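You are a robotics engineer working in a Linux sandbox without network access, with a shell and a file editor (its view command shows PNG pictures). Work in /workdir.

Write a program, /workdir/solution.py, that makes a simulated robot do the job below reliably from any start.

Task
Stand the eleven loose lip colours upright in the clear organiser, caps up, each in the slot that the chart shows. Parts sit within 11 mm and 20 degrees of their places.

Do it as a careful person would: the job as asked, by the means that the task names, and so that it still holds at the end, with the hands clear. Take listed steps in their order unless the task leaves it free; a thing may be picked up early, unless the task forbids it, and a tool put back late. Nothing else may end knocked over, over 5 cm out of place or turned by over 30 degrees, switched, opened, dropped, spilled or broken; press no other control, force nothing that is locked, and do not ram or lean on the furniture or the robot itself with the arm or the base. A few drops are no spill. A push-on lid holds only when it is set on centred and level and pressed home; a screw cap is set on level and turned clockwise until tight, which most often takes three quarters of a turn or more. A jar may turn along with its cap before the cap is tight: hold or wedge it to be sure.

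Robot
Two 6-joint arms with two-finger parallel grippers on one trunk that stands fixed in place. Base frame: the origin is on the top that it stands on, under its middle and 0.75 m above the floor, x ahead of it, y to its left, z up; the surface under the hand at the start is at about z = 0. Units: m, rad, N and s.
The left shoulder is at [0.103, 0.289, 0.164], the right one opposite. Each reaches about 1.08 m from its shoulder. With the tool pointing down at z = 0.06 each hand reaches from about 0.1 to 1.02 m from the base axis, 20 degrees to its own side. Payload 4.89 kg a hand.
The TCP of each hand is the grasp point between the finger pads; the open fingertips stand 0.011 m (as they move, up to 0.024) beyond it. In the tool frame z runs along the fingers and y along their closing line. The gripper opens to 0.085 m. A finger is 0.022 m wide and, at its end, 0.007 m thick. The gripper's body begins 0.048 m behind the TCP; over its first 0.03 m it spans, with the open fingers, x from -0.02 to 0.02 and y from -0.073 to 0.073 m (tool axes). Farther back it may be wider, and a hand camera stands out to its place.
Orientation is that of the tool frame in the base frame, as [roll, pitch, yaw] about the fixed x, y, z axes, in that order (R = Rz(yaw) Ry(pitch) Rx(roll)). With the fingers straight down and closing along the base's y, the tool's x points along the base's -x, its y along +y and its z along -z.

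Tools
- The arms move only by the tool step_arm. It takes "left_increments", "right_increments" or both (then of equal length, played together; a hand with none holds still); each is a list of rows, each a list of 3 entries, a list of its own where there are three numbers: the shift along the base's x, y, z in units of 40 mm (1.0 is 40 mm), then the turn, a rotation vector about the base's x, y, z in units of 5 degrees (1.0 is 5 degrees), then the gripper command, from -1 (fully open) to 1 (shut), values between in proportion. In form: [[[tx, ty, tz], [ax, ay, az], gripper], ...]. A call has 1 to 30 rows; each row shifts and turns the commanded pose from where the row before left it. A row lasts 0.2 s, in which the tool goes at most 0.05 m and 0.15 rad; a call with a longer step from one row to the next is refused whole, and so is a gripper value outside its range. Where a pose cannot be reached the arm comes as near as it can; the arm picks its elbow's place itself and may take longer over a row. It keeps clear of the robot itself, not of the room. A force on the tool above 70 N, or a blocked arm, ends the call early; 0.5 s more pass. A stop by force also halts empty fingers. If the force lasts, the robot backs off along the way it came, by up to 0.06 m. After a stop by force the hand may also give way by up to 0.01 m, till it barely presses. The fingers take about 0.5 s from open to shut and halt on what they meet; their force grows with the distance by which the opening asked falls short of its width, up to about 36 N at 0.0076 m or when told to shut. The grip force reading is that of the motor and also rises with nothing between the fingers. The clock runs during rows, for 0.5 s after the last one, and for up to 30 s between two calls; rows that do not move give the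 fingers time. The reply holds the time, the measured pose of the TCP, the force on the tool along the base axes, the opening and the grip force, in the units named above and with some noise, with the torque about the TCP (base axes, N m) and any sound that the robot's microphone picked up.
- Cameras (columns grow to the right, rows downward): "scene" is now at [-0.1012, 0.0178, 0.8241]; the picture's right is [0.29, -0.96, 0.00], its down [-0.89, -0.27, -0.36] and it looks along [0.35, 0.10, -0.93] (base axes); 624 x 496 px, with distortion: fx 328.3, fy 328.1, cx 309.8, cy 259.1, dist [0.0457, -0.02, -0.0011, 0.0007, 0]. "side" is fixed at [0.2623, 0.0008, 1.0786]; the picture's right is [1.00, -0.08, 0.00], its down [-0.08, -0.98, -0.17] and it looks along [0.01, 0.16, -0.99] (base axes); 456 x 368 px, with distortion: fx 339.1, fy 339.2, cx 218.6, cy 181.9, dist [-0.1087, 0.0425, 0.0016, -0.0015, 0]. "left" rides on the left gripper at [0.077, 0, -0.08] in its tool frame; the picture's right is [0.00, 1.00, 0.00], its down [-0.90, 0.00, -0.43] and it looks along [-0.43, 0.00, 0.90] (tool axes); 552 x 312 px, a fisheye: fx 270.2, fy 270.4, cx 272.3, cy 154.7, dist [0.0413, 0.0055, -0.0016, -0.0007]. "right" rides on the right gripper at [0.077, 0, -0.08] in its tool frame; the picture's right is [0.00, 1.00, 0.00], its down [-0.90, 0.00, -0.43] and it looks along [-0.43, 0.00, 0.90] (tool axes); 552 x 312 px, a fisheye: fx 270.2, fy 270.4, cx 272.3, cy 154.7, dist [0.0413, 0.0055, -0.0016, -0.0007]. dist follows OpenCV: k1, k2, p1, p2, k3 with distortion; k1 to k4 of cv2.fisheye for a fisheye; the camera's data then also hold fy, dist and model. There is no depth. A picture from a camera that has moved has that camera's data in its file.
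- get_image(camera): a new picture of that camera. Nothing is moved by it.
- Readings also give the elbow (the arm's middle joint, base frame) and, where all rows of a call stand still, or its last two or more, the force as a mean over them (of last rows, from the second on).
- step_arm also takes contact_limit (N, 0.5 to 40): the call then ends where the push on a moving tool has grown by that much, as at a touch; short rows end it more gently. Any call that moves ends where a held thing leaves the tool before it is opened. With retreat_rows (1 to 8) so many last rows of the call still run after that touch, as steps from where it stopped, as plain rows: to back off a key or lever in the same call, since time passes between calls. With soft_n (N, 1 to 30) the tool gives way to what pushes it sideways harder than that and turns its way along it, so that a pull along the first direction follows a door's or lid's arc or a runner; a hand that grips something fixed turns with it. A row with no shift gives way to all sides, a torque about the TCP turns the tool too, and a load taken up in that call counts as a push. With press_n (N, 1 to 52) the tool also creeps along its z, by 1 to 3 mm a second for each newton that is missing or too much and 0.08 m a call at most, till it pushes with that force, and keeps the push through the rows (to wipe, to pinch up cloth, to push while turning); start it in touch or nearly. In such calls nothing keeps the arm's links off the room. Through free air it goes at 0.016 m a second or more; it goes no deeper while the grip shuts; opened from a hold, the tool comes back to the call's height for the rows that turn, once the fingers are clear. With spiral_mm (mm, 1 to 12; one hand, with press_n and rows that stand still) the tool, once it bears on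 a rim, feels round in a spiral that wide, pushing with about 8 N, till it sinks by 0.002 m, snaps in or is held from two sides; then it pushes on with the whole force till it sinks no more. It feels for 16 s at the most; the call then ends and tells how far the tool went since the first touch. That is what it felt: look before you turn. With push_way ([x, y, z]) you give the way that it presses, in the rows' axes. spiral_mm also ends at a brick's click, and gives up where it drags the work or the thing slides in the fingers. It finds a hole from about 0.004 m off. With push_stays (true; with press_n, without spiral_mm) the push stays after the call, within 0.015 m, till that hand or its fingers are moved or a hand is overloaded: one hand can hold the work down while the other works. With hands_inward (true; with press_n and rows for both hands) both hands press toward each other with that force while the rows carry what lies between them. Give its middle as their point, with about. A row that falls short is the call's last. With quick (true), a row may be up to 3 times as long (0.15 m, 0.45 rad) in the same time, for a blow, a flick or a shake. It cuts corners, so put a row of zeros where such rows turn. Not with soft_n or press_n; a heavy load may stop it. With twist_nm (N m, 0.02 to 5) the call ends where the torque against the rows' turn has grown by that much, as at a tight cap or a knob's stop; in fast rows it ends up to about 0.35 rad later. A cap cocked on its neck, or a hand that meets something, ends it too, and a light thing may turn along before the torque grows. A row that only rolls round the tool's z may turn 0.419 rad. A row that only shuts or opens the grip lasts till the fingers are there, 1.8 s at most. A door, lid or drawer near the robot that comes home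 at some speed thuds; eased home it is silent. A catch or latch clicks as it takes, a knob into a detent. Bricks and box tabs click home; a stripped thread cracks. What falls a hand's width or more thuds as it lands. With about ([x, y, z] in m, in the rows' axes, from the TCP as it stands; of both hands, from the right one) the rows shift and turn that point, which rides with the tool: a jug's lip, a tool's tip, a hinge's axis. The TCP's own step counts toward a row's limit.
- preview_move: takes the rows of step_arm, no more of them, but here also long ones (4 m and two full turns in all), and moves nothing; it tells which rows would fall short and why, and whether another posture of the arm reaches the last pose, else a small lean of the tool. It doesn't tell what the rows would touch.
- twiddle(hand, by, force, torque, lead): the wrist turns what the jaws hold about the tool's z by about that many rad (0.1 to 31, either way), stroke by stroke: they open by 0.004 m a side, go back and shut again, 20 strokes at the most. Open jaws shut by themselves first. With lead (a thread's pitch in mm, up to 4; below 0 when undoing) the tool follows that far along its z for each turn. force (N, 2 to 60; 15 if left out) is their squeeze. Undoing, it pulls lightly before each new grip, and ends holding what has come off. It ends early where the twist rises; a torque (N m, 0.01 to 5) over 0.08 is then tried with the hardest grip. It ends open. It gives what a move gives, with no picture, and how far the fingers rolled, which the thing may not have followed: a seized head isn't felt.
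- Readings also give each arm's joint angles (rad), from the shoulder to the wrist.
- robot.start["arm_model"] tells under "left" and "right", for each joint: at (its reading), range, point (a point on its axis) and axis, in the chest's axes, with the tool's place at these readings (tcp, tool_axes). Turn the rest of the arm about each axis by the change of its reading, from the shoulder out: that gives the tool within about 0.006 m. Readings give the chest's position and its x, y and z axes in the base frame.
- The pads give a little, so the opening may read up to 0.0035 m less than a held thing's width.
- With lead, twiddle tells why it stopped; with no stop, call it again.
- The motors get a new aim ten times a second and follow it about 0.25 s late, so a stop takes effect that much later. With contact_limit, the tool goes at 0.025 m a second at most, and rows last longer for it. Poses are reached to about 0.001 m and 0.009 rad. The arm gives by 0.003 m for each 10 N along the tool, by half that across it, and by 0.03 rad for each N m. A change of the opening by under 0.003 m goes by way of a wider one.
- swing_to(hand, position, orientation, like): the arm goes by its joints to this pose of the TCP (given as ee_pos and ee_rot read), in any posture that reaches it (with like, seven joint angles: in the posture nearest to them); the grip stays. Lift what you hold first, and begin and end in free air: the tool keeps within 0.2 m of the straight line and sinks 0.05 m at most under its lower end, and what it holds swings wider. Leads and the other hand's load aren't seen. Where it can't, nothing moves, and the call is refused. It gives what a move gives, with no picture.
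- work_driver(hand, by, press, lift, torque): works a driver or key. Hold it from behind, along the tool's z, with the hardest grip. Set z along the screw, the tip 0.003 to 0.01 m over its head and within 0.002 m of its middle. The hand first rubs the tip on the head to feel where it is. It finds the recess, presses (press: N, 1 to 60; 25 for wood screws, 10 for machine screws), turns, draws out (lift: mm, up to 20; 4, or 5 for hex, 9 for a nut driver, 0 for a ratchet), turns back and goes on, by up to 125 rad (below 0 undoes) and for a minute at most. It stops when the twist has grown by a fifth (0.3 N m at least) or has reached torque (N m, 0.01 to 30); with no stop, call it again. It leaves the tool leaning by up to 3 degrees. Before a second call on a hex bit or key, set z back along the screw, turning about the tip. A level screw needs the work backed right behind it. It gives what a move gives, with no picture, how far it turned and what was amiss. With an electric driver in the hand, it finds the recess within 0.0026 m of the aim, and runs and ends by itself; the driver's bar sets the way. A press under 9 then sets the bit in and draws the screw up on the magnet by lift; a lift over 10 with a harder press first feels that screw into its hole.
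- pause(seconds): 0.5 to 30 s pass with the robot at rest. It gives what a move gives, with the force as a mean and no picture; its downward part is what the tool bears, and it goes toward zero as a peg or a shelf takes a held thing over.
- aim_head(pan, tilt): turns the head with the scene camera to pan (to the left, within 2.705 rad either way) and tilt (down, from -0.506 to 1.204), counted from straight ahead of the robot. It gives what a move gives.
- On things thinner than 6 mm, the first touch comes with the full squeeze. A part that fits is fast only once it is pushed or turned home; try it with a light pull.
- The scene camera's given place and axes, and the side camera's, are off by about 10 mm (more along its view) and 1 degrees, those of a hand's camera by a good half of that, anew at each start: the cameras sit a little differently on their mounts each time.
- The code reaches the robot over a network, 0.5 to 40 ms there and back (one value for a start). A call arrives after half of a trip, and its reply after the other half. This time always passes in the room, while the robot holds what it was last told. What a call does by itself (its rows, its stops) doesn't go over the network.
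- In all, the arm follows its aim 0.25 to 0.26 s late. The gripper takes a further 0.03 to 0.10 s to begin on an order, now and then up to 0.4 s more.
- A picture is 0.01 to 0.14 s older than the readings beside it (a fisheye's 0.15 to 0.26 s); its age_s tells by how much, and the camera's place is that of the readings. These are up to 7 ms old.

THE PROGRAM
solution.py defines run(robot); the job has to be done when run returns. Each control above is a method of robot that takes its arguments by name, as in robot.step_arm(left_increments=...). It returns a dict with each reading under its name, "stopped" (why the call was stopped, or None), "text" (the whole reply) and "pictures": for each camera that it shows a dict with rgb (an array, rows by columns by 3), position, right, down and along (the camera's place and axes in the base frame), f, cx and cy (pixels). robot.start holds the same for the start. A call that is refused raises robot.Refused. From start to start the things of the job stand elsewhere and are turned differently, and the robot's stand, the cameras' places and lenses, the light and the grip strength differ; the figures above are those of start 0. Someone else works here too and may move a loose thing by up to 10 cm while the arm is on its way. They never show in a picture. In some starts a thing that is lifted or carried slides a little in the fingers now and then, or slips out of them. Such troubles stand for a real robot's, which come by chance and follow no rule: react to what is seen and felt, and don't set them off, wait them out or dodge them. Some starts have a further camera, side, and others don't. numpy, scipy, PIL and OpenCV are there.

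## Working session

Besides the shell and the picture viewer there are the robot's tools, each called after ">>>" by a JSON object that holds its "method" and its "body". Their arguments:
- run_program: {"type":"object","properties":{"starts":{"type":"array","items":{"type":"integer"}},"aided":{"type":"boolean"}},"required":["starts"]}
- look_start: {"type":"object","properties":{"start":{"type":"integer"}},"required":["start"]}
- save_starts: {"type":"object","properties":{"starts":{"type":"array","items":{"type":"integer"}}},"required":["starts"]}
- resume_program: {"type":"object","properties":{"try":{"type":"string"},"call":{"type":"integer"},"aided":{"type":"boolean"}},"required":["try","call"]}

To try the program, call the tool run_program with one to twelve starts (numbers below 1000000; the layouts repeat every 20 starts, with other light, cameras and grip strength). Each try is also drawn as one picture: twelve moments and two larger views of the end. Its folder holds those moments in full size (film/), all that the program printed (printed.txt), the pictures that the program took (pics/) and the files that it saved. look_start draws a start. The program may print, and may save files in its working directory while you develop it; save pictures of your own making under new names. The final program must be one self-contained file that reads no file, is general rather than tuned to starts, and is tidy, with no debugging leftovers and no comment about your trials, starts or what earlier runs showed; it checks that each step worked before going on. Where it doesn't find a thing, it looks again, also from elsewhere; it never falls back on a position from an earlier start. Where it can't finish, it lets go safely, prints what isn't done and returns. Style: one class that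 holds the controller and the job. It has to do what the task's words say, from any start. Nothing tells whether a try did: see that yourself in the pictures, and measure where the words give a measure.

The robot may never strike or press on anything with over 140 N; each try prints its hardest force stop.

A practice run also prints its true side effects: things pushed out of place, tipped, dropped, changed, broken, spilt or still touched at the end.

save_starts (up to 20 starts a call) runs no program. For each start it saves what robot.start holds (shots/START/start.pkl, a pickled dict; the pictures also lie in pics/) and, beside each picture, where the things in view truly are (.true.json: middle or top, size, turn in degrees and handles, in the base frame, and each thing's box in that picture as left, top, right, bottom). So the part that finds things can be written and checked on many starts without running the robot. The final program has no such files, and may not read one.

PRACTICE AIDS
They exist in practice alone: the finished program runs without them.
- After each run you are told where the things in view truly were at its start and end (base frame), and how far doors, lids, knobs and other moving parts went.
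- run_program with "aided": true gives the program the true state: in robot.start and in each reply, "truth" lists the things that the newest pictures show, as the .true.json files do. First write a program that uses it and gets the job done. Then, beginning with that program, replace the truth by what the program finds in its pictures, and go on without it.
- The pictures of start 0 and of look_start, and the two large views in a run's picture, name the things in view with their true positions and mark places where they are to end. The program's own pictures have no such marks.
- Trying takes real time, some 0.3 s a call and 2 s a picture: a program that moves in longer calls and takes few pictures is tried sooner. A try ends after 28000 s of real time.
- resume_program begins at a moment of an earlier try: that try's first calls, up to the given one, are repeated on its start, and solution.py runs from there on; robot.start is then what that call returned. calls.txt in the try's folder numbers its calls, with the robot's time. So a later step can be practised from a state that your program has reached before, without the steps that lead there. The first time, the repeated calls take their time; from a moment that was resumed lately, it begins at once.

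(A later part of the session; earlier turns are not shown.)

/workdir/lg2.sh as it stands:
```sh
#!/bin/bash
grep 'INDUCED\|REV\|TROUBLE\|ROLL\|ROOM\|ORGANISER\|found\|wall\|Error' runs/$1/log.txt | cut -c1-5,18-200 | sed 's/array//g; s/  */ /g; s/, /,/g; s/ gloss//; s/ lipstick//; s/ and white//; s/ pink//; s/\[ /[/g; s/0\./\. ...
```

```bash
cd /workdir; sed -n 960,1230p dev/main.py
```

```text
        """The places in, on or beside the organiser where the pictures may show a tube; the best comes first."""
        feet, axes = self.places_by_colour(views, tube)
        rough = [] if tube.foot is None else [(tube.foot, tube.axis)]
        scores = self.rate(views, tube, feet, axes, .0025)[0] if len(feet) else np.zeros(1)
        while len(rough) < 8 and scores.max() > .03:
            foot, axis = feet[scores.argmax()], axes[scores.argmax()]
            rough.append((foot, axis))
            scores[(np.linalg.norm(feet - foot, axis=1) < .015) & (axes @ axis > .94)] = 0
        filled = [other.slot for other in self.tubes if other.placed and other is not tube]
        floors = np.array([self.slot_floor(slot) for slot in product(range(2), range(6)) if slot not in filled])
        scores = self.rate(views, tube, floors, 0 * floors + UP, .0025)[0]
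        rough += [(foot, UP) for foot in [self.slot_floor(tube.slot), *floors[np.argsort(-scores)[:2]]]]
        found = [self.refine_freely(views, tube, *place) for place in rough]
        return sorted((seen for seen in found if self.can_rest(tube, seen.foot[None], seen.axis[None], .004)[0]),
                      key=lambda seen: -seen.score)

    def refine_upright(self, views, tube):
        return self.refine(views, tube, self.slot_floor(tube.slot), UP, LEVEL, steps=(.002, .001))

    def check_standing(self, views, tube):
        """A tube no longer counts as placed where the pictures plainly show it leaning, or its slot empty."""
        floor = self.slot_floor(tube.slot)
        views = self.unhidden(views, tube, floor)
        upright = self.refine_upright(views, tube)
        axes = np.vstack([unit(UP + slope * heading(np.arange(0, 360, 20))) for slope in (.25, .4, .58)])
        feet = floor + .012 * (UP - axes)
        best = self.rate(views, tube, feet, axes, .002)[0].argmax()
        leaning = self.refine(views, tube, feet[best], axes[best], LEVEL, LEVEL, steps=(.002, .001))
        if leaning.score > max(.36, 1.3 * upright.score) and leaning.shown > .7 and leaning.axis[2] < UPRIGHT:
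            tube.foot, tube.axis, tube.placed, tube.last_seen = leaning.foot, leaning.axis, False, floor
        elif upright.score < .15 and upright.shown > 1.5:
            tube.foot, tube.placed, tube.last_seen = None, False, floor

    def settle(self, views, tube, seen):
        """Take a sighting as a tube's place, resting on the desk or a slot's floor if it is close to that.
        Its upper end is taken for the cap."""
        cap_up = seen.axis[2] > 0
        foot, axis = (seen.foot, seen.axis) if cap_up else (seen.foot + tube.length * seen.axis, -seen.axis)
        row, column = np.floor(self.rim_grid(foot + .012 * axis)).astype(int)
        inside = 0 <= row < 2 and 0 <= column < 6
        over_floor = self.lowest_point(tube, foot, axis) - (SLOT_FLOORS[row] if inside else 0)
        if over_floor < .005:
            foot = foot - over_floor * UP
            if not inside and not .1 < axis[2] < .98:
                place = (foot, axis) if axis[2] > .5 else (seen.foot, unit(seen.axis * [1, 1, 0]))
                seen = self.refine_on_desk(self.unhidden(views, tube, seen.middle), tube, *place)
                foot, axis = seen.foot, seen.axis
        tube.placed = bool(cap_up and (row, column) == tube.slot and over_floor < .008 and axis[2] > UPRIGHT)
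        tube.foot, tube.axis = (self.slot_floor(tube.slot), UP) if tube.placed else (foot, axis)
        tube.last_seen = None if tube.placed else seen.middle

    def review(self, doubted=None, least=.36):
        """Look the organiser over from all sides: whether it has shifted, whether its tubes still stand, and
        where in it or round it the missing ones, the stranded ones and one in doubt are."""
        views = [self.look_at(self.on_rim(1.2, 3), *angle, CLUTTER_SLACK) for angle in REVIEW_ANGLES]
        views = [view for view in views if view]
        if len(views) < 3:
            raise RuntimeError("the organiser cannot be looked over")
        self.follow_organiser(views)
        for tube in self.tubes:
            if tube.placed:
                self.check_standing(views, tube)
        for tube in self.tubes:
            if tube.foot is None or tube is doubted or not (tube.placed or self.is_on_desk(tube)):
                needed = least if tube.foot is None else min(.22 + .05 * tube.failures, least)
                found = [seen for seen in self.sightings_round_organiser(views, tube) if seen.score > needed]
                if found:
                    self.settle(views, tube, max(found, key=lambda seen: seen.score * (1 + .15 * seen.axis[2])))
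                else:
                    tube.foot = None

    def close_views(self, tube):
        """One picture from above for a lying tube; two from different sides for a standing one."""
        middle, views, sides = tube.foot + tube.axis * tube.length / 2, [], []
        if tube.axis[2] > .5:
            angles = [(yaw, tilt) for tilt in (45, 15) for yaw in (-40, 40, 0, 80, -80, 115, -125)]
        else:
            angles = [tuple(grip.pose[3:]) for grip in self.cap_grips(tube)[:1] + self.body_grips(tube)[:6]]
            angles += [(0, -20), (-60, -40), (0, -45), (-120, 0)]
        for yaw, tilt in dict.fromkeys(angles):
            view = self.look_at(middle, yaw, tilt, .19) if all(abs(yaw - side) > 35 for side in sides) else None
            if view:
                views, sides = views + [view], sides + [yaw]
                if len(views) > (tube.axis[2] > .5):
                    break
        return views

    def inspect(self, tube):
        """Measure a tube from close by, following it if it has moved. Tells whether it is sure which end is
        the cap, as it is not for one that has fallen in or by the organiser."""
        beside = self.is_near_organiser(self.balls_of(tube)[:, :3], .08 if tube.axis[2] > .5 else .02)
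        if beside and tube.last_seen is not None:
            self.review(tube)
            if tube.foot is None:
                raise RuntimeError(f"the {tube.name} is not where it was")
            return False
        for _ in range(3):
            middle, standing = tube.foot + tube.axis * tube.length / 2, tube.axis[2] > .5
            views = self.close_views(tube)
            if not views:
                raise RuntimeError(f"the {tube.name} cannot be seen from close by")
            self.identify(views, .3, doubted=tube)
            if tube.foot is None:
                tube.ruled_out.append(middle)
                tube.last_seen = middle
                raise RuntimeError(f"the {tube.name} is not where it was")
            seen = self.refine_on_desk(views, tube, tube.foot, tube.axis)
            if seen.axis[2] < .5:
                turned = self.refine_on_desk(views, tube, seen.foot + tube.length * seen.axis, -seen.axis)
                if turned.score > .7 * seen.score:
                    seen = max(seen, turned, key=lambda place: self.seam_strength(views[0], tube, place))
            tube.foot, tube.axis = seen.foot, seen.axis
            if np.linalg.norm(seen.middle - middle) < .025 and (seen.axis[2] > .5) == standing:
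                return True
        raise RuntimeError(f"the {tube.name} does not keep still")

    # ------------------------------------------------------------------ gripping

    @staticmethod
    def cap_hold(tube):
        """A tube in the tool frame, at 45 degrees, with the pads' corners just below its top and past its axis."""
        axis, forward = unit(np.array([-1., 0, -1])), unit(np.array([-1., 0, 1]))
        foot = PAD_CORNER - min(.007, tube.radius - .001) * forward - (tube.length - .008) * axis
        return SimpleNamespace(tube=tube, foot=foot, axis=axis)

    def body_hold(self, tube, share, tilt, way):
        """A lying tube in the tool frame, held at a share of its length with the fingertips just off the desk,
        or just past its axis where it lies on something else."""
        ahead, _, up = tool_axes(0, tilt)
        depth = tube.radius - .0014 if self.is_on_desk(tube) else .0045
        foot = [PAD_HALF * np.sign(tilt), 0, PAD_TIP] + depth * up - share * tube.length * way * ahead
        return SimpleNamespace(tube=tube, foot=foot, axis=way * ahead)

    @staticmethod
    def pose_for(hold, foot, axis, yaw):
        """The pose at this yaw in which a held tube lies along the axis given."""
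        tilt = np.degrees(np.arctan2(-hold.axis[0], -hold.axis[2]) - np.arctan2(axis @ heading(yaw), axis[2]))
        tilt, length = (tilt + 180) % 360 - 180, hold.tube.length
        return np.r_[foot + length * axis - tool_axes(yaw, tilt) @ (hold.foot + length * hold.axis), yaw, tilt]

    def lying_pose(self, hold, foot, axis):
        yaw = bearing(-np.sign(hold.axis[0]) * axis)
        return max((self.pose_for(hold, foot, axis, yaw + turn) for turn in (0, -360)),
                   key=lambda pose: self.reach(pose[None])[0])

    def best_grips(self, tube, poses, costs):
        """The grips for which the hand has room, the roomiest and cheapest first. The fingers open so far
        that they halve the gap to the next thing."""
        balls = self.obstacles(but=tube)
        retreats = -.035 * tool_axes(poses[:, 3], poses[:, 4])[:, :, 2]
        if abs(tube.axis[2]) < .5:
            retreats[:] = .026 * UP
        room = np.min([self.room(poses + share * np.pad(retreats, ((0, 0), (0, 2))), 2 * tube.radius, balls)
                       for share in (0, .5, 1)], 0)
        order = np.argsort(costs + 3 * np.exp((.005 - room.clip(0)) / .0025))
        return [SimpleNamespace(pose=poses[k], retreat=retreats[k],
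                                opening=2 * tube.radius + np.clip(room[k], GRIP_PLAY / 2, GRIP_PLAY))
                for k in order if room[k] > (.0035 if self.is_on_desk(tube) else .0015)]

    def cap_grips(self, tube):
        hold = self.cap_hold(tube)
        if tube.axis[2] > .5:
            yaws = np.arange(-195, 120, 15) + bearing(tube.axis) % 15
            yaws = yaws[np.abs(heading(yaws + 90) @ tube.axis) < .08]
            poses = np.array([self.pose_for(hold, tube.foot, tube.axis, yaw) for yaw in yaws])
            return self.best_grips(tube, poses, np.abs(yaws + 20) / 100 + np.exp(-self.reach(poses).clip(0) / .02))
        if not 30 < bearing(tube.axis) < 125:
            return []
        return self.best_grips(tube, self.lying_pose(hold, tube.foot, tube.axis)[None], 0)

    def body_grips(self, tube):
        styles = list(product((.5, .35, .65, .2, .8, .08, .92, -.02, 1.02), (0, -20, 20, -40, 40, -54), (-1, 1)))
        poses = np.array([self.lying_pose(self.body_hold(tube, *style), tube.foot, tube.axis) for style in styles])
        costs = [3 * abs(share - .5) + (tilt / 45) ** 2 for share, tilt, _ in styles]
        return self.best_grips(tube, poses,
                               costs + np.abs(poses[:, 3] + 40) / 200 + np.exp(-self.reach(poses).clip(0) / .01))

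    def take(self, tube, grips):
        """Take a tube with the first of these grips that the arm can get to; tells whether there was one."""
        for grip in grips[:8]:
            if self.travel(shifted(grip.pose, grip.retreat), then=[grip.pose]):
                break
        else:
            return False
        self.set_opening(grip.opening)
        target = grip.pose[:3]
        if not self.feel(target + .25 * grip.retreat, .005):
            self.feel(target, .003)
        if np.linalg.norm(target - self.tool()[0]) < .003:
            self.set_opening(0)
            if self.has(tube):
                place, axes = self.tool()
                self.held = SimpleNamespace(tube=tube, foot=(tube.foot - place) @ axes * [1, 0, 1],
                                            axis=unit(tube.axis @ axes * [1, 0, 1]))
                tube.placed, tube.last_seen = False, None
                if not self.is_on_desk(tube):
                    self.slide((.04 * UP, .004))
                return True
            self.set_opening(grip.opening)
        self.slide((grip.retreat, CAREFUL))
        raise RuntimeError(f"the fingers did not get hold of the {tube.name}")

    def held_place(self):
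        """The foot and the axis of the held tube in the base frame."""
        place, axes = self.tool()
        return place + axes @ self.held.foot, axes @ self.held.axis

    def let_go(self, play, retreat):
        tube, self.held = self.held.tube, None
        self.set_opening(2 * tube.radius + play)
        self.slide((.5 * retreat, .005), (.5 * retreat, CAREFUL))

    def lay_down(self):
        """Lay the held tube on a free part of the desk, turned so that its cap can be taken."""
        tube, balls = self.held.tube, self.obstacles()
        places = [(np.r_[self.organiser[:2] + spot, tube.radius] - tube.length / 2 * heading(turn), heading(turn))
                  for spot, turn in product(STAGES, (75, 90, 55))]
        poses = [self.lying_pose(self.held, *place) for place in places]
        opening = 2 * tube.radius + GRIP_PLAY
        here = self.room(poses, opening, balls, self.held)
        then = self.room([self.lying_pose(self.cap_hold(tube), *place) for place in places], opening, balls)
        order = np.argsort(-np.minimum(here, .02) - np.minimum(then, .012), kind="stable")
        for k in [k for k in order if here[k] > .004][:8]:
            if self.travel(shifted(poses[k], .03 * UP), then=[poses[k]]):
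                break
        else:
            raise RuntimeError(f"there is no place to lay the {tube.name} down")
        if not self.feel(poses[k][:3] + .004 * UP, .004):
            self.slide((-.007 * UP, FEELING), contact_limit=TOUCH_FORCE)
        tube.foot, tube.axis = places[k]
        self.let_go(GRIP_PLAY, .03 * UP)

    def gap(self, tube, balls, shift=0):
        """How far a tube, shifted, is from the nearest of some balls."""
        own = self.balls_of(tube)
        return (cdist(own[:, :3] + shift, balls[:, :3]) - own[:, 3:] - balls[:, 3]).min()

    def roll_clear(self, tube):
        """Roll a lying tube by its body under the shut fingertips, away from what is next to it."""
        balls, side = self.obstacles(but=tube), np.cross(UP, tube.axis)
        way = max((side, -side), key=lambda way: self.gap(tube, balls, .016 * way))
        self.set_opening(0)
        for stroke, tilt, share in product((.016, .011, .007, .004), (0, 12, 22), (.55, .75, .35, .15)):
            for yaw, lean in ((bearing(-way), tilt), (bearing(way), -tilt)):
                yaw = (yaw + 220) % 360 - 220
                down = tool_axes(yaw, lean)[:, 2]
                along = unit(way - down * (way @ down))
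                touch = tube.foot + share * (tube.seam - .007) * tube.axis - tube.radius * down
                start = np.r_[touch + (PAD_HALF - .002 - stroke) * along - PAD_TIP * down, yaw, lean]
                path = [shifted(start, shift) for shift in (-.02 * down, 0, stroke * (way + along))]
                if self.room(path, 0, balls).min() > .0015 and self.travel(path[0], then=path[1:]):
                    if self.feel(start[:3] + .006 * down, FEELING):
                        self.slide((stroke * (way + along), .002), press_n=TOUCH_FORCE + 1)
                        tube.foot = tube.foot + stroke * way
                    self.slide((-.025 * down, .005))
                    return
        raise RuntimeError(f"the fingers have no room at the {tube.name}")

    def make_room(self, tube):
        """Lay a loose neighbour aside, or else roll the tube away from its neighbours."""
        for other in self.tubes:
            loose = other is not tube and other.foot is not None and not other.placed
            if loose and self.gap(tube, self.balls_of(other)) < .012 and self.body_grips(other) + self.cap_grips(other):
                self.inspect(other)
                if not other.placed and self.take(other, self.body_grips(other) + self.cap_grips(other)):
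                    return self.lay_down()
        if abs(tube.axis[2]) > 1e-6:
            raise RuntimeError(f"the fingers have no room at the {tube.name}")
        self.roll_clear(tube)

    # ------------------------------------------------------------------ filling the slots
```

```bash
cd /workdir; sed -n 1230,1460p dev/main.py; cat dev/hrun.py dev/hdrop.py dev/hbase.py
```

```text
    # ------------------------------------------------------------------ filling the slots

    def seats(self, hold):
        return np.array([self.pose_for(hold, self.slot_floor(hold.tube.slot), UP, yaw) for yaw in SEAT_YAWS])

    def seat_room(self, seats, tube, balls):
        """The room that the hand has at each seat, on its way down to it and as it lets go and backs off."""
        back = -tool_axes(seats[:, 3], seats[:, 4])[:, :, 2]
        shifts = [0 * back] + [way * length for way in (back, 0 * back + UP) for length in (.012, .03)]
        poses = np.vstack([seats + np.pad(shift, ((0, 0), (0, 2))) for shift in shifts])
        return self.room(poses, 2 * tube.radius + RELEASE_PLAY, balls).reshape(len(shifts), -1).min(0)

    def measure_seats(self):
        """For each tube and each yaw of the hand: the room at its seat beside each other tube, and with none."""
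        filled = [self.tube_balls(self.slot_floor(tube.slot), UP, tube.radius, tube.length) for tube in self.tubes]
        self.seat_rooms = []
        for tube in self.tubes:
            seats = self.seats(self.cap_hold(tube))
            rooms = np.array([self.seat_room(seats, tube, balls) for balls in filled + [self.fixed_balls()]])
            rooms[-1, self.reach(seats) < .025] = -.01
            self.seat_rooms.append(rooms)

    def next_tube(self):
        """The first in the order that leaves the fingers most room between the slots, and in which few tubes
        have to be carried past or over others. One that has given trouble waits, unless its slot would get
        closed in."""
        placed = frozenset(k for k, tube in enumerate(self.tubes) if tube.placed)
        waiting = {k for k, tube in enumerate(self.tubes) if not tube.placed and tube.failures < MOST_FAILURES}
        in_the_way = np.zeros((len(self.tubes),) * 2)
        for (k, tube), (i, other) in product(enumerate(self.tubes), repeat=2):
            if tube.foot is not None and other.foot is not None and i != k:
                standing = other.axis[2] > .5
                in_the_way[k, i] = (.1 + .2 * standing) * (other.foot[1] > tube.foot[1] - .15 * standing)

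        def cost(k, done):
            room = self.seat_rooms[k][[*done, -1]].min(0).max()
            row, column = self.tubes[k].slot
            behind = any(self.tubes[i].slot == (row - 1, column) for i in done)
            return np.exp(-room / .002) + .3 * behind + in_the_way[k, list(waiting - done)].sum() + least(done | {k})

        @lru_cache(maxsize=None)
        def least(done):
            return min((cost(k, done) for k in waiting - done), default=0)

        def rank(k):
            tube = self.tubes[k]
            urgent = tube.foot is None or not self.is_on_desk(tube)
            return cost(k, placed) + max(tube.failures - 1, 0) - urgent * (tube.failures < 3) * 9

        first = min(waiting, key=rank, default=None)
        return None if first is None else self.tubes[first]

    def entries(self):
        """Ways into the held tube's slot, best first: a pose in the open, one over the slot, and the seat."""
        tube, balls = self.held.tube, self.obstacles()
        seats = self.seats(self.held)
        room = self.seat_room(seats, tube, balls)
        rise = self.on_rim(tube.slot[0] + 1, 0)[2] + .005 - SLOT_FLOORS[tube.slot[0]]
        cost = np.exp(-room.clip(-.01) / .003) + .3 * np.exp(-self.reach(seats).clip(0) / .02)
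        for k in [k for k in np.argsort(cost + np.abs(SEAT_YAWS + 20) / 2000) if room[k] > -.001][:8]:
            over = shifted(seats[k], rise * UP)
            shifts = [.04 * heading(way) for way in (180, 135, -135, 90, -90)] + list(np.arange(1, 8)[:, None] * .015 * UP)
            for shift in shifts:
                way = self.subdivide([shifted(over, shift), over], .004, 4)
                gaps = self.room(way, 2 * tube.radius, balls, self.held)
                if gaps[0] > .008 and gaps.min() > min(gaps[-1], .004) - .001:
                    yield way[0], over, seats[k], room[k]
                    break

    def tcp_for(self, foot):
        """Where the TCP has to go for the held tube's foot to be at a point."""
        return self.tool()[0] + foot - self.held_place()[0]

    def lower_into_slot(self):
        """Feel the held tube down to its slot's floor; where it meets a wall, try a little to the side."""
        slot = self.held.tube.slot
        floor, front, back = self.slot_floor(slot), self.on_rim(slot[0], 0)[2], self.on_rim(slot[0] + 1, 0)[2]
        aim, sideways = floor * [1, 1, 0], iter((1, -2, 3, -4, 2, 0, 0))
        allowed = max(.0004, (SLOT_WIDTH / 2 - self.held.tube.radius) / 5)
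        for _ in range(7):
            for _ in range(4):
                if np.linalg.norm((self.held_place()[0] - aim)[:2]) < allowed:
                    break
                self.slide((aim + (back + .004) * UP - self.held_place()[0], CAREFUL))
            for height, step in ((back - .003, .002), (front - .003, .002), (floor[2] + .003, .003), (-.006, FEELING)):
                if self.feel(self.tcp_for(aim + height * UP), step):
                    break
            height = self.held_place()[0][2]
            if height < front - .006:
                return
            self.slide(((back + .004 - height) * UP, .005))
            if front + .002 < height < back - .002:
                aim = aim + .0012 * next(sideways) * heading(self.organiser[2] + 90)
            else:
                aim = aim + .0012 * np.sign(front + back - 2 * height) * heading(self.organiser[2])
        raise RuntimeError(f"the {self.held.tube.name} does not go into its slot")

    def go_to_slot(self):
        """Bring the held tube to its slot and look at both; gives the pose over the slot and the room there."""
        for _ in range(3):
            for gate, over, seat, room in self.entries():
                if self.travel(gate, then=[over, seat]):
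                    break
            else:
                break
            view = self.look(slack=CLUTTER_SLACK)
            self.check_hold(view)
            if not self.follow_organiser([view]):
                return over, room
        raise RuntimeError(f"there is no way to the slot of the {self.held.tube.name}")

    def insert(self):
        tube = self.held.tube
        over, room = self.go_to_slot()
        self.move([over], CAREFUL)
        self.lower_into_slot()
        tube.foot, tube.axis, tube.placed = self.slot_floor(tube.slot), UP, True
        self.let_go(RELEASE_PLAY + 2 * np.clip(room - .002, 0, .004), -.05 * self.tool()[1][:, 2])
        self.check_slot(self.look(slack=CLUTTER_SLACK), tube)

    def check_hold(self, view):
        """A tube that has slid in the fingers has to be taken anew, unless it has given trouble before."""
        tube, (foot, axis) = self.held.tube, self.held_place()
        slides = np.arange(-14, 15)[:, None] * .001
        scores = self.rate([view], tube, foot - slides * axis, 0 * slides + axis)[0]
        if scores.max() > 1.12 * scores[np.abs(slides[:, 0]) < .0035].max():
            self.held.foot = self.held.foot - slides[scores.argmax()] * self.held.axis
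            if tube.failures < 2:
                raise RuntimeError(f"the {tube.name} has slid in the fingers")

    def check_slot(self, view, tube):
        """Look more closely at a tube that is not seen standing where it was let go."""
        seen = self.refine_upright(self.unhidden([view], tube, tube.foot), tube)
        if seen.shown > .25 and seen.score < .15:
            self.review()

    # ------------------------------------------------------------------ the job

    def clear_the_view(self):
        """Draw both hands back from the desk and swing the right arm round behind the robot."""
        for hand in ("right", "left"):
            path = [np.array([.36, self.pose(hand)[1], .4, 0, 0])]
            if hand == "right":
                path += list(np.array([[.36, -.42, .36, 0, 0], [.27, -.68, .33, -30, 0], [.06, -.75, .3, -60, 0],
                                       [-.15, -.71, .3, -90, 0], [-.38, -.7, .3, -90, 0]]))
            self.move(path, hand=hand)

    def take_stock(self, back):
        """Find the organiser, read the chart and find the loose tubes, from nearer or farther back."""
        views, self.organiser, self.headroom = [], None, HIGH_HEADROOM
        for y in (.17, -.03, -.23):
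            self.move([np.array([.28 + back, y, .23 + 2 * back, 0, -12])])
            views.append(self.look())
        views.append(self.locate_organiser(views))
        self.read_chart()
        views += filter(None, [self.look_at(np.r_[self.organiser[:2] + SEARCH_SPOTS[3], 0], 0, -5, .3)])
        self.identify(views, .25)
        self.measure_seats()
        self.search(views)

    def is_slot_blocked(self, tube):
        shaft = self.tube_balls(self.slot_floor(tube.slot), UP, tube.radius - .001, .15)
        return any(self.gap(other, shaft) < 0 for other in self.tubes
                   if other is not tube and other.foot is not None and not other.placed)

    def put_away(self, tube):
        """Take a tube by its cap and stand it in its slot, after whatever it needs to lie ready for that."""
        if tube.foot is None:
            self.search()
        for _ in range(8):
            if tube.foot is None:
                raise RuntimeError(f"the {tube.name} was not found")
            self.opening["left"] = 2 * tube.radius + GRIP_PLAY
            ready = not tube.placed and self.inspect(tube)
            if tube.placed:
                return
            if ready and self.is_slot_blocked(tube):
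                raise RuntimeError(f"the slot of the {tube.name} is blocked")
            if ready and self.take(tube, self.cap_grips(tube)):
                return self.insert()
            if self.take(tube, self.body_grips(tube) if ready or tube.axis[2] < .5 else self.cap_grips(tube)):
                self.lay_down()
            else:
                self.make_room(tube)
        raise RuntimeError(f"the {tube.name} cannot be got ready")

    def attempt(self, step, *arguments):
        """Try a step, and tell whether it worked."""
        try:
            step(*arguments)
        except (RuntimeError, ValueError, self.robot.Refused) as trouble:
            print("Trouble:", trouble)
            return False
        return True

    def set_down_anywhere(self):
        """Lower the held tube until it meets the desk left of the organiser, and let go."""
        self.slide((max(.2 - self.tool()[0][2], 0) * UP, CAREFUL))
        self.slide((np.r_[self.organiser[:2] + STAGES[-1], self.tool()[0][2]] - self.tool()[0], BRISK))
        self.feel(self.tool()[0] * [1, 1, 0], .005)
        tube = self.held.tube
        tube.foot, tube.last_seen = None, self.held_place()[0]
        self.let_go(GRIP_PLAY, .04 * UP)

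    def free_the_hand(self):
        for step in (self.lay_down, self.lay_down, self.set_down_anywhere):
            if self.held:
                self.attempt(step)

    def withdraw(self):
        if self.organiser is None or not self.travel(np.r_[self.organiser[:2] + [-.05, .1], .3, 0, 0]):
            self.slide((max(.25 - self.tool()[0][2], 0) * UP, CAREFUL))

    def run(self):
        self.attempt(self.clear_the_view)
        if any(self.attempt(self.take_stock, back) for back in (0, .03, .06)):
            for _ in range(3):
                while tube := self.next_tube():
                    tube.failures += not self.attempt(self.put_away, tube)
                    self.free_the_hand()
                if self.attempt(self.review) and not self.next_tube():
                    break
        self.attempt(self.withdraw)
        left_over = [tube.name for tube in self.tubes if not tube.placed]
        print("Not standing in their slots: " + ", ".join(left_over) if left_over else "All eleven stand in their slots.")


def run(robot):
    LipColourJob(robot).run()
import traceback
class GiveUp(Exception): pass
def err(job,tube,foot=None,axis=None):
    x=job.robot.fresh.get(TRUE[tube.name][0])
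    if x is None: return 'no truth'
    if foot is None: foot,axis=tube.foot,tube.axis
    c=np.array(x['centre']); s='true %s t%d'%(np.round((c-np.r_[job.organiser[:2],0])*1e3).astype(int).tolist(),x['tilt'])
    if foot is None: return 'missing; '+s
    return s+' err %s'%np.round((foot+axis*TRUE[tube.name][1]/2e3-c)*1e3,1).tolist()
class Run(Debug):
    nrev=0; troubles=0; MOST=12
    def inspect(s,tube):
        s.tag=tube.name.split()[0]
        try: return super().inspect(tube)
        finally: s.say('inspect',tube.name,None if tube.foot is None else (np.round(tube.foot,3),np.round(tube.axis,2)),err(s,tube))
    def take(s,tube,poses):
        s.say('take',tube.name,len(poses)); r=super().take(tube,poses)
        s.say('  took',r,np.round(s.pose(),3).tolist(),'w %.4f'%s.readings['left_grip_width']); return r
    def lay_down(s):
        super().lay_down(); s.say('  laid',np.round(s.pose(),3).tolist())
    def lower_into_slot(s):
        try: super().lower_into_slot()
        finally:
            if s.held:
                f,a=s.held_place(); s.say('  lowered',np.round(s.pose(),3).tolist(),'foot off',np.round((f-s.slot_floor(s.held.tube.slot))*1e3,1),'axis',np.round(a,3),'F',s.readings['left_contact_force'])
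    def check_hold(s,*a):
        s.say('  hold',err(s,s.held.tube,*s.held_place())); return super().check_hold(*a)
    def check_slot(s,view,tube):
        s.say('  placed',tube.name,err(s,tube)); return super().check_slot(view,tube)
    def follow_organiser(s,views):
        o=s.organiser; r=super().follow_organiser(views)
        if r: s.say('ORGANISER',np.round(s.organiser-o,4))
        return r
    def measure_seats(s):
        super().measure_seats()
        for t in s.tubes:
            tr=true_rod(s.robot.T,t.name); s.say('   ',t.name,t.slot,None if t.foot is None or tr is None else np.round((t.foot-tr[0])*1e3,1))
    def search(s,*a):
        if s.missing(): s.say('search',[t.name for t in s.missing()]); s.tag='search'
        m=s.missing(); super().search(*a); s.robot.fresh=s.robot.T
        for t in m: s.say('  found',t.name,'PLACED' if t.placed else '',err(s,t))
    def review(s,doubted=None,*a):
        s.nrev+=1; tag,s.tag=s.tag,'rev%02d'%s.nrev; s.say('review',s.nrev,doubted and doubted.name,*a)
        was={t.name:(t.placed,t.foot is None) for t in s.tubes}
        try: return super().review(doubted,*a)
        finally:
            s.tag=tag; s.robot.fresh=s.robot.T
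            for t in s.tubes:
                x=s.robot.T.get(TRUE[t.name][0]); P,M=was[t.name]
                if M or t is doubted or P!=t.placed or (not t.placed and not s.is_on_desk(t)) or (t.placed and x['tilt']>8):
                    s.say('  REV',t.name,'PLACED' if t.placed else 'lost' if t.foot is None else 'desk' if s.is_on_desk(t) else 'off',err(s,t))
    def route(s,goal,then=()):
        r=super().route(goal,then)
        if not r: s.say('   no route',np.round(goal,3).tolist())
        return r
    def make_room(s,tube):
        s.say('MAKE ROOM',tube.name); super().make_room(tube)
    def roll_clear(s,tube):
        s.say('ROLL',tube.name,np.round(tube.foot,3),np.round(tube.axis,2)); super().roll_clear(tube); s.say('  rolled',np.round(tube.foot,3),np.round(s.pose(),3).tolist())
    def put_away(s,tube):
        pickle.dump({k:v for k,v in s.__dict__.items() if k not in('robot','readings')},open('state_%d.pk'%s.robot.n,'wb'))
        super().put_away(tube)
    def attempt(s,step,*a):
        def logged():
            try: step(*a)
            except Exception as e:
                s.say('TROUBLE',e if isinstance(e,(RuntimeError,GiveUp)) else traceback.format_exc()); s.troubles+=1
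                if s.troubles>s.MOST: raise GiveUp()
                raise
        return super().attempt(logged)
def finish(j):
    import io,contextlib
    out=io.StringIO()
    try:
        with contextlib.redirect_stdout(out): j.run()
    except Exception: j.say(traceback.format_exc()); print(traceback.format_exc()[-300:])
    print(out.getvalue().strip().split('\n')[-1]); j.say('end; previews',j.robot.np); print('troubles',j.troubles,'clock',j.readings['clock'],'real',round(time.time()-j.t0))
def run(robot): finish(Run(robot))
import random,zlib
class Drop(Run):
    MOST=22; CAP=.3; BODY=.2
    def __init__(s,robot):
        super().__init__(robot); s.rng=random.Random(zlib.crc32(robot.start["pictures"]["left"]["rgb"].tobytes())); s.plan=None; s.done=set()
    def spill(s,rows,k):
        t=s.held.tube; s.plan=None; s.say('INDUCED',t.name,k,len(rows))
        s.opening['left']=2*t.radius+.008; g=s.grip_command('left')
        rows=rows[:k]+[[r[0],r[1],g] for r in rows[k:k+2]]+[[[0,0,0],[0,0,0],g]]*2
        s.play(rows)
    def move(s,path,step=BRISK,hand='left'):
        if s.plan and s.held:
            rows=s.rows(path,step,7,hand)
            if s.plan=='route' and step==BRISK: return s.spill(rows,max(len(rows)-s.rng.randint(1,6),0))
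            if s.plan=='gate' and step==CAREFUL: return s.spill(rows,s.rng.randint(0,len(rows)))
            if s.plan=='body':
                P=s.subdivide([s.pose()]+list(path),step,7); d=np.linalg.norm((P[:,:3]-s.on_rim(0,3))[:,:2],axis=1)
                if d.min()<.1: return s.spill(rows,int(np.clip(d.argmin()+s.rng.randint(-3,1),0,len(rows))))
        super().move(path,step,hand)
    def feel(s,point,step):
        if s.plan=='low' and s.held:
            s.spill([[[0,0,-.05],[0,0,0],s.grip_command('left')]]*8,s.rng.randint(0,7))
        return super().feel(point,step)
    def insert(s):
        n=s.held.tube.name
        if n not in s.done:
            s.done.add(n)
            if s.rng.random()<s.CAP: s.plan=s.rng.choice(['route','route','gate','gate','low'])
        try: super().insert()
        finally: s.plan=None
    def lay_down(s):
        n=s.held.tube.name+'b'
        if n not in s.done:
            s.done.add(n)
            if s.rng.random()<s.BODY: s.plan='body'
            elif n[:4] in('nude','lila') and s.rng.random()<.4:
                t=s.held.tube; c,a=s.rng.choice([((-.014,0),90),((-.014,0),90),((.04,.093),180)])
                for h in np.arange(.005,.15,.01):
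                    p=s.lying_pose(s.held,np.r_[s.organiser[:2]+c,t.radius+h]-heading(a)*t.length/2,heading(a))
                    if s.room([p],2*t.radius+.01,s.obstacles(),s.held)[0]>.002:
                        if s.travel(p): s.say('wall',h); s.spill([],0)
                        break
        try: super().lay_down()
        finally: s.plan=None
def run(robot): finish(Drop(robot))

# ======================= DEBUG HARNESS =======================
import pickle, time
TRUE={'red and white lipstick':('red and white lipstick',30),'black lipstick':('black lipstick',28),'yellow gloss':('yellow lip gloss',58),'pale pink gloss':('blush pink lip gloss',60),'lilac gloss':('lilac lip gloss',72),'grey gloss':('grey lip gloss',44),'rose gloss':('rose lip gloss',70),'mauve gloss':('spare mauve lip gloss',73),'coral gloss':('coral lip gloss',69),'nude gloss':('slim nude lip gloss',84),'cherry gloss':('spare cherry lip gloss',73)}
def true_rod(T,name):
    n,bl=TRUE[name]; t=T.get(n)
    if t is None: return None
    w=T.get(n+' wand') or T.get(n+' cap'); c=np.array(t['centre']); tl=np.radians(t['tilt'])
    if abs(t['tilt']-90)<=1.5:
        u=heading(t['yaw']-90.)
        if w is not None: d=unit((np.array(w['centre'])-c)*[1,1,0]); u=u if u@d>.99 else d
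    elif t['tilt']<=1: u=UP
    elif w is not None:
        d=unit(np.array(w['centre'])-c); u=unit(d*[1,1,0])*np.sin(tl)+UP*np.cos(tl)
    else: u=heading(t['yaw']-90.)*np.sin(tl)+UP*np.cos(tl)
    return c-u*bl/2e3,u
class Spy:
    def __init__(s,robot): s.r=robot; s.start=robot.start; s.Refused=robot.Refused; s.T={}; s.fresh={}; s.last=None; s.log=open('log.txt','w',buffering=1); s.np=0; s.n=0
    def __getattr__(s,k):
        f=getattr(s.r,k)
        def g(**a):
            r=f(**a); s.last=r; s.n+=1
            if k=='get_image':
                s.fresh={t['name']:t for t in r.get('truth',[])}; s.T.update(s.fresh)
            if k=='preview_move':
                s.np+=1
                if 'short' in r['text']: print('   preview',r['text'][:150],file=s.log)
            elif r.get('stopped') or 'heard' in r['text'] or 'short by' in r['text']: print('   stop',s.n,r['left_ee_pos'],r['left_contact_force'],(r.get('stopped') or '')[:110],[l for l in r['text'].split('\n') if 'heard' in l or 'short by' in l],file=s.log)
            return r
        return g
class Debug(LipColourJob):
    def __init__(s,robot):
        super().__init__(Spy(robot)); s.n=0; s.tag='x'; s.t0=time.time()
    def say(s,*a): print('%4d %6.1f %4.0f'%(s.robot.n,s.readings['clock'],time.time()-s.t0),*a,file=s.robot.log)
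    def look(s,slack=1):
        v=super().look(slack); s.n+=1; import sys
        who=next(n for n in (sys._getframe(i).f_code.co_name for i in (1,2,3)) if n not in('look_at','<listcomp>'))
        r=dict(s.robot.last); r['state']={k:x for k,x in s.readings.items() if k not in('pictures','text','truth','arm_model')}
        r['job']=dict(mount=s.mount,organiser=s.organiser,chart=s.chart,tint=s.desk_tint,tubes={t.name:(t.foot,t.axis,t.placed,t.slot) for t in s.tubes},held=s.held and (s.held.tube.name,s.held.foot,s.held.axis))
        pickle.dump(r,open(f'{s.n:03d}_{s.tag}_{who}.pkl','wb')); s.say('look',s.n,who,np.round(s.pose(),3).tolist()); return v
    def fit_rim(s,views,first):
        r=super().fit_rim(views,first); first and s.say('organiser %.2f'%r[0],np.round(r[1],4),np.round(r[2][:3]*1e3,1),np.round(np.degrees(r[2][3:]),2)); return r
    def find_chart(s,view):
        r=super().find_chart(view); s.say('chart %.2f'%r[0],np.round(r[1],4),s.robot.T.get('lip colour chart',{}).get('centre')); return r
```

```bash
cd /workdir; for s in 19 33; do echo "== $s"; ./lg2.sh 023_start$s | head -70; done
```

```text
== 19
 90 INDUCED mauve 17 20
 92 ! mauve left fingers
 117 REV mauve off true [-6,50,25] t66 err [-3.4,-.5,2.3]
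 117 found mauve true [-6,50,25] t66 err [-3.4,-.5,2.3]
 141 REV mauve off true [-6,50,25] t66 err [-3.3,.0,2.4]
 149 ! mauve left fingers
 174 REV mauve lost missing; true [-8,50,24] t66
 238 REV mauve off true [-8,50,24] t66 err [-2.3,-.1,-.7]
 238 found mauve true [-8,50,24] t66 err [-2.3,-.1,-.7]
 262 REV mauve off true [-8,50,24] t66 err [-3.9,-.2,2.6]
 411 INDUCED pale 3 5
 413 ! pale left fingers
 438 REV pale off true [21,41,40] t46 err [-.5,.5,-.8]
 438 found pale true [21,41,40] t46 err [-.5,.5,-.8]
 462 REV pale off true [21,41,40] t46 err [-1.1,-.0,.9]
 462 MAKE ROOM pale
 462 ! fingers have no room at pale
 486 REV pale off true [21,41,40] t46 err [-1.1,.0,.7]
 486 ! fingers have no room at pale
 511 INDUCED grey 16 22
 513 ! grey left fingers
 538 REV pale off true [21,41,40] t46 err [-.8,.5,-.3]
 538 REV grey desk true [-37,110,8] t90 err [-1.2,.5,.5]
 538 found grey true [-37,110,8] t90 err [-1.2,.5,.5]
 608 INDUCED cherry 4 5
 610 ! cherry left fingers
 635 REV pale off true [21,41,40] t46 err [-.8,.1,-.8]
 635 REV rose PLACED true [43,-7,41] t26 err [-4.4,-5.6,2.0]
 635 REV cherry off true [19,-31,38] t30 err [.1,-.6,.8]
 635 found cherry true [19,-31,38] t30 err [.1,-.6,.8]
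 659 REV pale off true [21,41,40] t46 err [-.9,-.2,.7]
 659 REV cherry off true [19,-31,38] t30 err [1.0,-.7,.8]
 659 MAKE ROOM cherry
 659 ! fingers have no room at cherry
 683 REV pale off true [21,41,40] t46 err [-.6,.4,-.2]
 683 REV cherry off true [19,-31,38] t30 err [.2,-.2,.9]
 683 ! fingers have no room at cherry
 687 ! slot of coral is blocked
 691 ! slot of coral is blocked
 702 INDUCED lilac 12 24
 704 ! lilac left fingers
 709 found lilac true [-34,29,8] t89 err [.9,-.6,1.0]
 733 REV pale off true [21,41,40] t46 err [-1.1,-.1,.4]
 733 REV lilac desk true [-34,29,8] t89 err [-.1,-1.8,1.0]
 733 REV cherry off true [19,-31,38] t30 err [.1,-1.0,.7]
 760 INDUCED lilac 1 5
 762 ! lilac left fingers
 787 REV pale off true [21,41,40] t46 err [-1.0,.0,-.5]
 787 REV lilac lost missing; true [40,-92,36] t0
 787 REV cherry off true [19,-31,38] t30 err [-.3,-.9,.5]
 795 found lilac true [40,-92,36] t0 err [6.9,-12.0,.0]
 819 REV pale off true [21,41,40] t46 err [-.7,.4,.5]
 819 REV lilac desk true [40,-92,36] t0 err [-.1,-2.0,.0]
 819 REV cherry off true [19,-31,38] t30 err [.1,-.6,.7]
 828 ! lilac left fingers
 845 ORGANISER [.0018 -.0034 .7252 .]
 863 ! slot of coral is blocked
 887 REV pale off true [20,45,40] t46 err [-.9,.3,.7]
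 887 REV lilac desk true [31,-112,8] t89 err [.6,-.2,1.0]
 887 REV rose PLACED true [42,-3,41] t27 err [-2.5,-8.4,2.0]
 887 REV cherry off true [19,-27,38] t30 err [-.4,-.7,.6]
 887 ! fingers have no room at pale
 911 REV pale off true [20,45,40] t46 err [-1.3,.3,.7]
 911 REV cherry off true [19,-27,38] t30 err [-.7,-1.1,.6]
 911 ! fingers have no room at cherry
 935 REV pale off true [20,45,40] t46 err [-1.5,.2,.9]
 935 REV lilac desk true [31,-112,8] t89 err [.6,-.4,1.0]
 935 REV cherry off true [19,-27,38] t30 err [-.5,-1.0,.8]
 940 ! there is no place to lay lilac down
 940 ! there is no place to lay lilac down
== 33
 99 ! pale is not where it was
 103 found pale true [-106,-41,9] t90 err [-2.1,-2.9,.0]
 132 INDUCED pale 4 5
 134 ! pale left fingers
 159 REV pale off true [23,41,40] t47 err [-1.4,.7,.7]
 159 found pale true [23,41,40] t47 err [-1.4,.7,.7]
 183 REV pale off true [23,41,40] t47 err [-1.9,.6,1.0]
 183 MAKE ROOM pale
 183 ! fingers have no room at pale
 252 INDUCED mauve 2 5
 254 ! mauve left fingers
 279 REV mauve off true [14,12,40] t0 err [-.3,-.7,-.4]
 279 found mauve true [14,12,40] t0 err [-.3,-.7,-.4]
 303 REV pale off true [23,41,40] t47 err [-.8,.6,-.0]
 303 REV mauve off true [14,12,40] t0 err [-.7,-.8,-.5]
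 343 ! slot of coral is blocked
 347 ! slot of coral is blocked
 458 INDUCED cherry 3 5
 460 ! cherry left fingers
 485 REV pale off true [23,41,40] t47 err [-.8,.2,-1.4]
 485 REV rose PLACED true [44,-6,41] t28 err [-5.2,-6.6,2.0]
 485 REV cherry desk true [-68,-20,8] t90 err [-2.0,-.3,-.5]
 485 found cherry true [-68,-20,8] t90 err [-2.0,-.3,-.5]
 509 REV pale off true [23,41,40] t47 err [-1.4,.2,.5]
 509 REV cherry desk true [-68,-20,8] t90 err [-2.2,-.7,-.5]
 557 INDUCED lilac 10 23
 559 ! lilac left fingers
 564 found lilac true [-37,27,8] t89 err [1.8,-1.7,1.0]
 588 REV pale off true [23,41,40] t47 err [-.2,.6,-2.1]
 588 REV lilac desk true [-37,27,8] t89 err [1.0,-1.1,1.0]
 628 ! slot of coral is blocked
 652 REV pale off true [23,41,40] t47 err [-1.7,.4,.8]
 652 ! fingers have no room at pale
 656 ! slot of coral is blocked
 680 REV pale off true [23,41,40] t47 err [-1.2,.5,.3]
 680 ! fingers have no room at pale
 684 ! slot of coral is blocked
 747 ! Traceback (most recent call last):
TypeEype' object is not subscriptable
```

```bash
cd /workdir; for s in 21 32 25 31 34 35; do echo "== $s"; ./lg2.sh 023_start$s | head -40; tail -1 runs/023_start$s/log.txt; done
```

```text
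== 21
 57 INDUCED red 6 8
 59 ! red left fingers
 84 REV red PLACED true [13,-64,18] t0 err [1.1,-1.1,.0]
 84 found red PLACED true [13,-64,18] t0 err [1.1,-1.1,.0]
 112 INDUCED rose 4 4
 114 ! rose left fingers
 139 REV rose PLACED true [42,-12,43] t0 err [-2.7,-.5,.0]
 139 found rose PLACED true [42,-12,43] t0 err [-2.7,-.5,.0]
 239 INDUCED coral 23 26
 241 ! coral left fingers
 266 REV mauve PLACED true [43,10,45] t17 err [-4.0,3.7,-.5]
 266 REV coral desk true [-31,47,7] t90 err [-.4,.7,.0]
 266 found coral true [-31,47,7] t90 err [-.4,.7,.0]
 290 REV coral desk true [-31,47,7] t90 err [-.8,.4,.0]
 357 INDUCED pale 7 8
 359 ! pale left fingers
 384 REV pale PLACED true [11,40,33] t0 err [1.8,-.5,.0]
 384 found pale PLACED true [11,40,33] t0 err [1.8,-.5,.0]
 410 INDUCED yellow 14 16
 412 ! yellow left fingers
 437 REV yellow lost missing; true [-44,7,11] t90
 437 REV mauve PLACED true [43,10,45] t19 err [-4.0,3.7,-.5]
 441 found yellow true [-44,7,11] t90 err [17.0,-18.2,.0]
 465 REV yellow desk true [-44,7,11] t90 err [-1.0,-.3,.0]
 594 INDUCED nude 3 20
 596 ! nude left fingers
 601 found nude true [-43,-24,7] t90 err [.2,.3,-.5]
 625 REV mauve PLACED true [43,9,45] t19 err [-4.0,4.7,-.5]
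 625 REV nude desk true [-43,-24,7] t90 err [.6,-.9,-.5]
 730 1101.7 2062 end; previews 141
== 32
 125 INDUCED black 1 8
 127 ! black left fingers
 152 REV black PLACED true [13,65,17] t0 err [-.8,.3,.0]
 152 found black PLACED true [13,65,17] t0 err [-.8,.3,.0]
 217 INDUCED coral 26 28
 219 ! coral left fingers
 244 REV coral off true [-20,47,19] t68 err [-.6,.5,1.6]
 244 found coral true [-20,47,19] t68 err [-.6,.5,1.6]
 268 REV coral off true [-20,47,19] t68 err [.1,1.2,-.1]
 443 ! cherry left fingers
 448 found cherry true [-54,100,8] t90 err [-.5,-.9,-.5]
 498 INDUCED nude 9 22
 500 ! nude left fingers
 525 REV pale PLACED true [17,34,34] t18 err [-4.5,5.1,-1.0]
 525 REV nude desk true [-44,53,7] t90 err [-.5,.1,-.5]
 525 found nude true [-44,53,7] t90 err [-.5,.1,-.5]
 549 REV nude desk true [-44,53,7] t90 err [-.6,.0,-.5]
 570 INDUCED nude 18 23
 572 ! nude left fingers
 577 found nude true [64,148,7] t90 err [-.4,.9,-.5]
 581 MAKE ROOM nude
 581 ROLL nude [.359 .028 .006] [.99 .12 .]
 637 wall .09499999999999999
 637 INDUCED lilac 0 0
 639 ! lilac left fingers
 664 REV lilac desk true [-92,-39,8] t89 err [-.4,.0,1.0]
 664 found lilac true [-92,-39,8] t89 err [-.4,.0,1.0]
 677 INDUCED lilac 1 4
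 679 ! lilac left fingers
 704 REV lilac desk true [39,-92,36] t0 err [-.3,-.1,.0]
 704 found lilac true [39,-92,36] t0 err [-.3,-.1,.0]
 728 REV lilac desk true [39,-92,36] t0 err [-.7,-.7,.0]
 789 1198.2 2208 end; previews 148
== 25
 96 INDUCED rose 25 30
 98 ! rose left fingers
 103 found rose true [-34,13,13] t78 err [.5,1.9,-6.5]
 127 REV rose off true [-34,13,13] t78 err [-.9,.6,-.2]
 258 INDUCED coral 25 26
 260 ! coral left fingers
 285 REV coral off true [-35,24,13] t81 err [-.3,.6,-.2]
 285 found coral true [-35,24,13] t81 err [-.3,.6,-.2]
 309 REV coral off true [-35,24,13] t81 err [-.4,.7,-.4]
 461 INDUCED grey 4 4
 463 ! grey left fingers
 488 REV grey PLACED true [40,-40,30] t0 err [-.9,.6,.0]
 488 found grey PLACED true [40,-40,30] t0 err [-.9,.6,.0]
 536 INDUCED nude 1 20
 538 ! nude left fingers
 543 found nude true [-64,-8,7] t90 err [-.2,-.7,-.5]
 591 INDUCED lilac 9 24
 593 ! lilac left fingers
 598 found lilac true [-47,-71,8] t89 err [-.7,-.8,1.0]
 622 REV lilac desk true [-47,-71,8] t89 err [-1.3,.0,1.0]
 683 1011.4 1840 end; previews 125
== 31
 446 INDUCED lilac 20 24
 448 ! lilac left fingers
 472 REV lilac lost missing; true [31,-91,36] t0
 532 found lilac true [31,-91,36] t0 err [5.9,-9.0,.0]
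 556 REV lilac desk true [31,-91,36] t0 err [-.6,-1.6,.0]
 621  941.9 1732 end; previews 111
== 34
 61 INDUCED red 0 5
 63 ! red left fingers
 88 REV red desk true [-27,-64,15] t0 err [.2,.4,.0]
 88 found red true [-27,-64,15] t0 err [.2,.4,.0]
 112 REV red desk true [-27,-64,15] t0 err [.6,1.0,.0]
 118 INDUCED red 8 28
 120 ! red left fingers
 145 REV red desk true [-19,35,10] t90 err [-1.2,1.7,.0]
 145 found red true [-19,35,10] t90 err [-1.2,1.7,.0]
 169 REV red desk true [-19,35,10] t90 err [.7,2.8,.0]
 169 MAKE ROOM red
 213 REV red desk true [-19,35,10] t90 err [-.1,2.6,.0]
 314 ! red cannot be got ready
 510 INDUCED cherry 2 8
 512 ! cherry left fingers
 537 REV cherry PLACED true [13,-38,40] t0 err [.1,-1.0,-.5]
 537 found cherry PLACED true [13,-38,40] t0 err [.1,-1.0,-.5]
 648 INDUCED pale 4 5
 650 ! pale left fingers
 675 REV pale PLACED true [11,41,33] t0 err [1.2,-1.5,.0]
 675 found pale PLACED true [11,41,33] t0 err [1.2,-1.5,.0]
 807 1213.3 2145 end; previews 151
== 35
 119 INDUCED black 1 4
 121 ! black left fingers
 146 REV black desk true [-68,80,10] t90 err [-1.7,.5,-.5]
 146 found black true [-68,80,10] t90 err [-1.7,.5,-.5]
 239 INDUCED coral 6 17
 241 ! coral left fingers
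 246 found coral true [-42,-1,7] t90 err [-1.3,-.5,.0]
 270 REV coral desk true [-42,-1,7] t90 err [-.9,-.7,.0]
 462 INDUCED cherry 1 4
 464 ! cherry left fingers
 489 REV cherry desk true [-13,-41,37] t0 err [-.6,-1.4,-.5]
 489 found cherry true [-13,-41,37] t0 err [-.6,-1.4,-.5]
 513 REV cherry desk true [-13,-41,37] t0 err [-.7,-1.4,-.5]
 577 INDUCED nude 5 5
 579 ! nude left fingers
 604 REV nude PLACED true [39,66,50] t0 err [-1.1,-.1,.0]
 604 found nude PLACED true [39,66,50] t0 err [-1.1,-.1,.0]
 614 INDUCED lilac 9 26
 616 ! lilac left fingers
 621 found lilac true [-55,-151,8] t89 err [-.1,-1.3,1.0]
 686 1019.5 1900 end; previews 123
```

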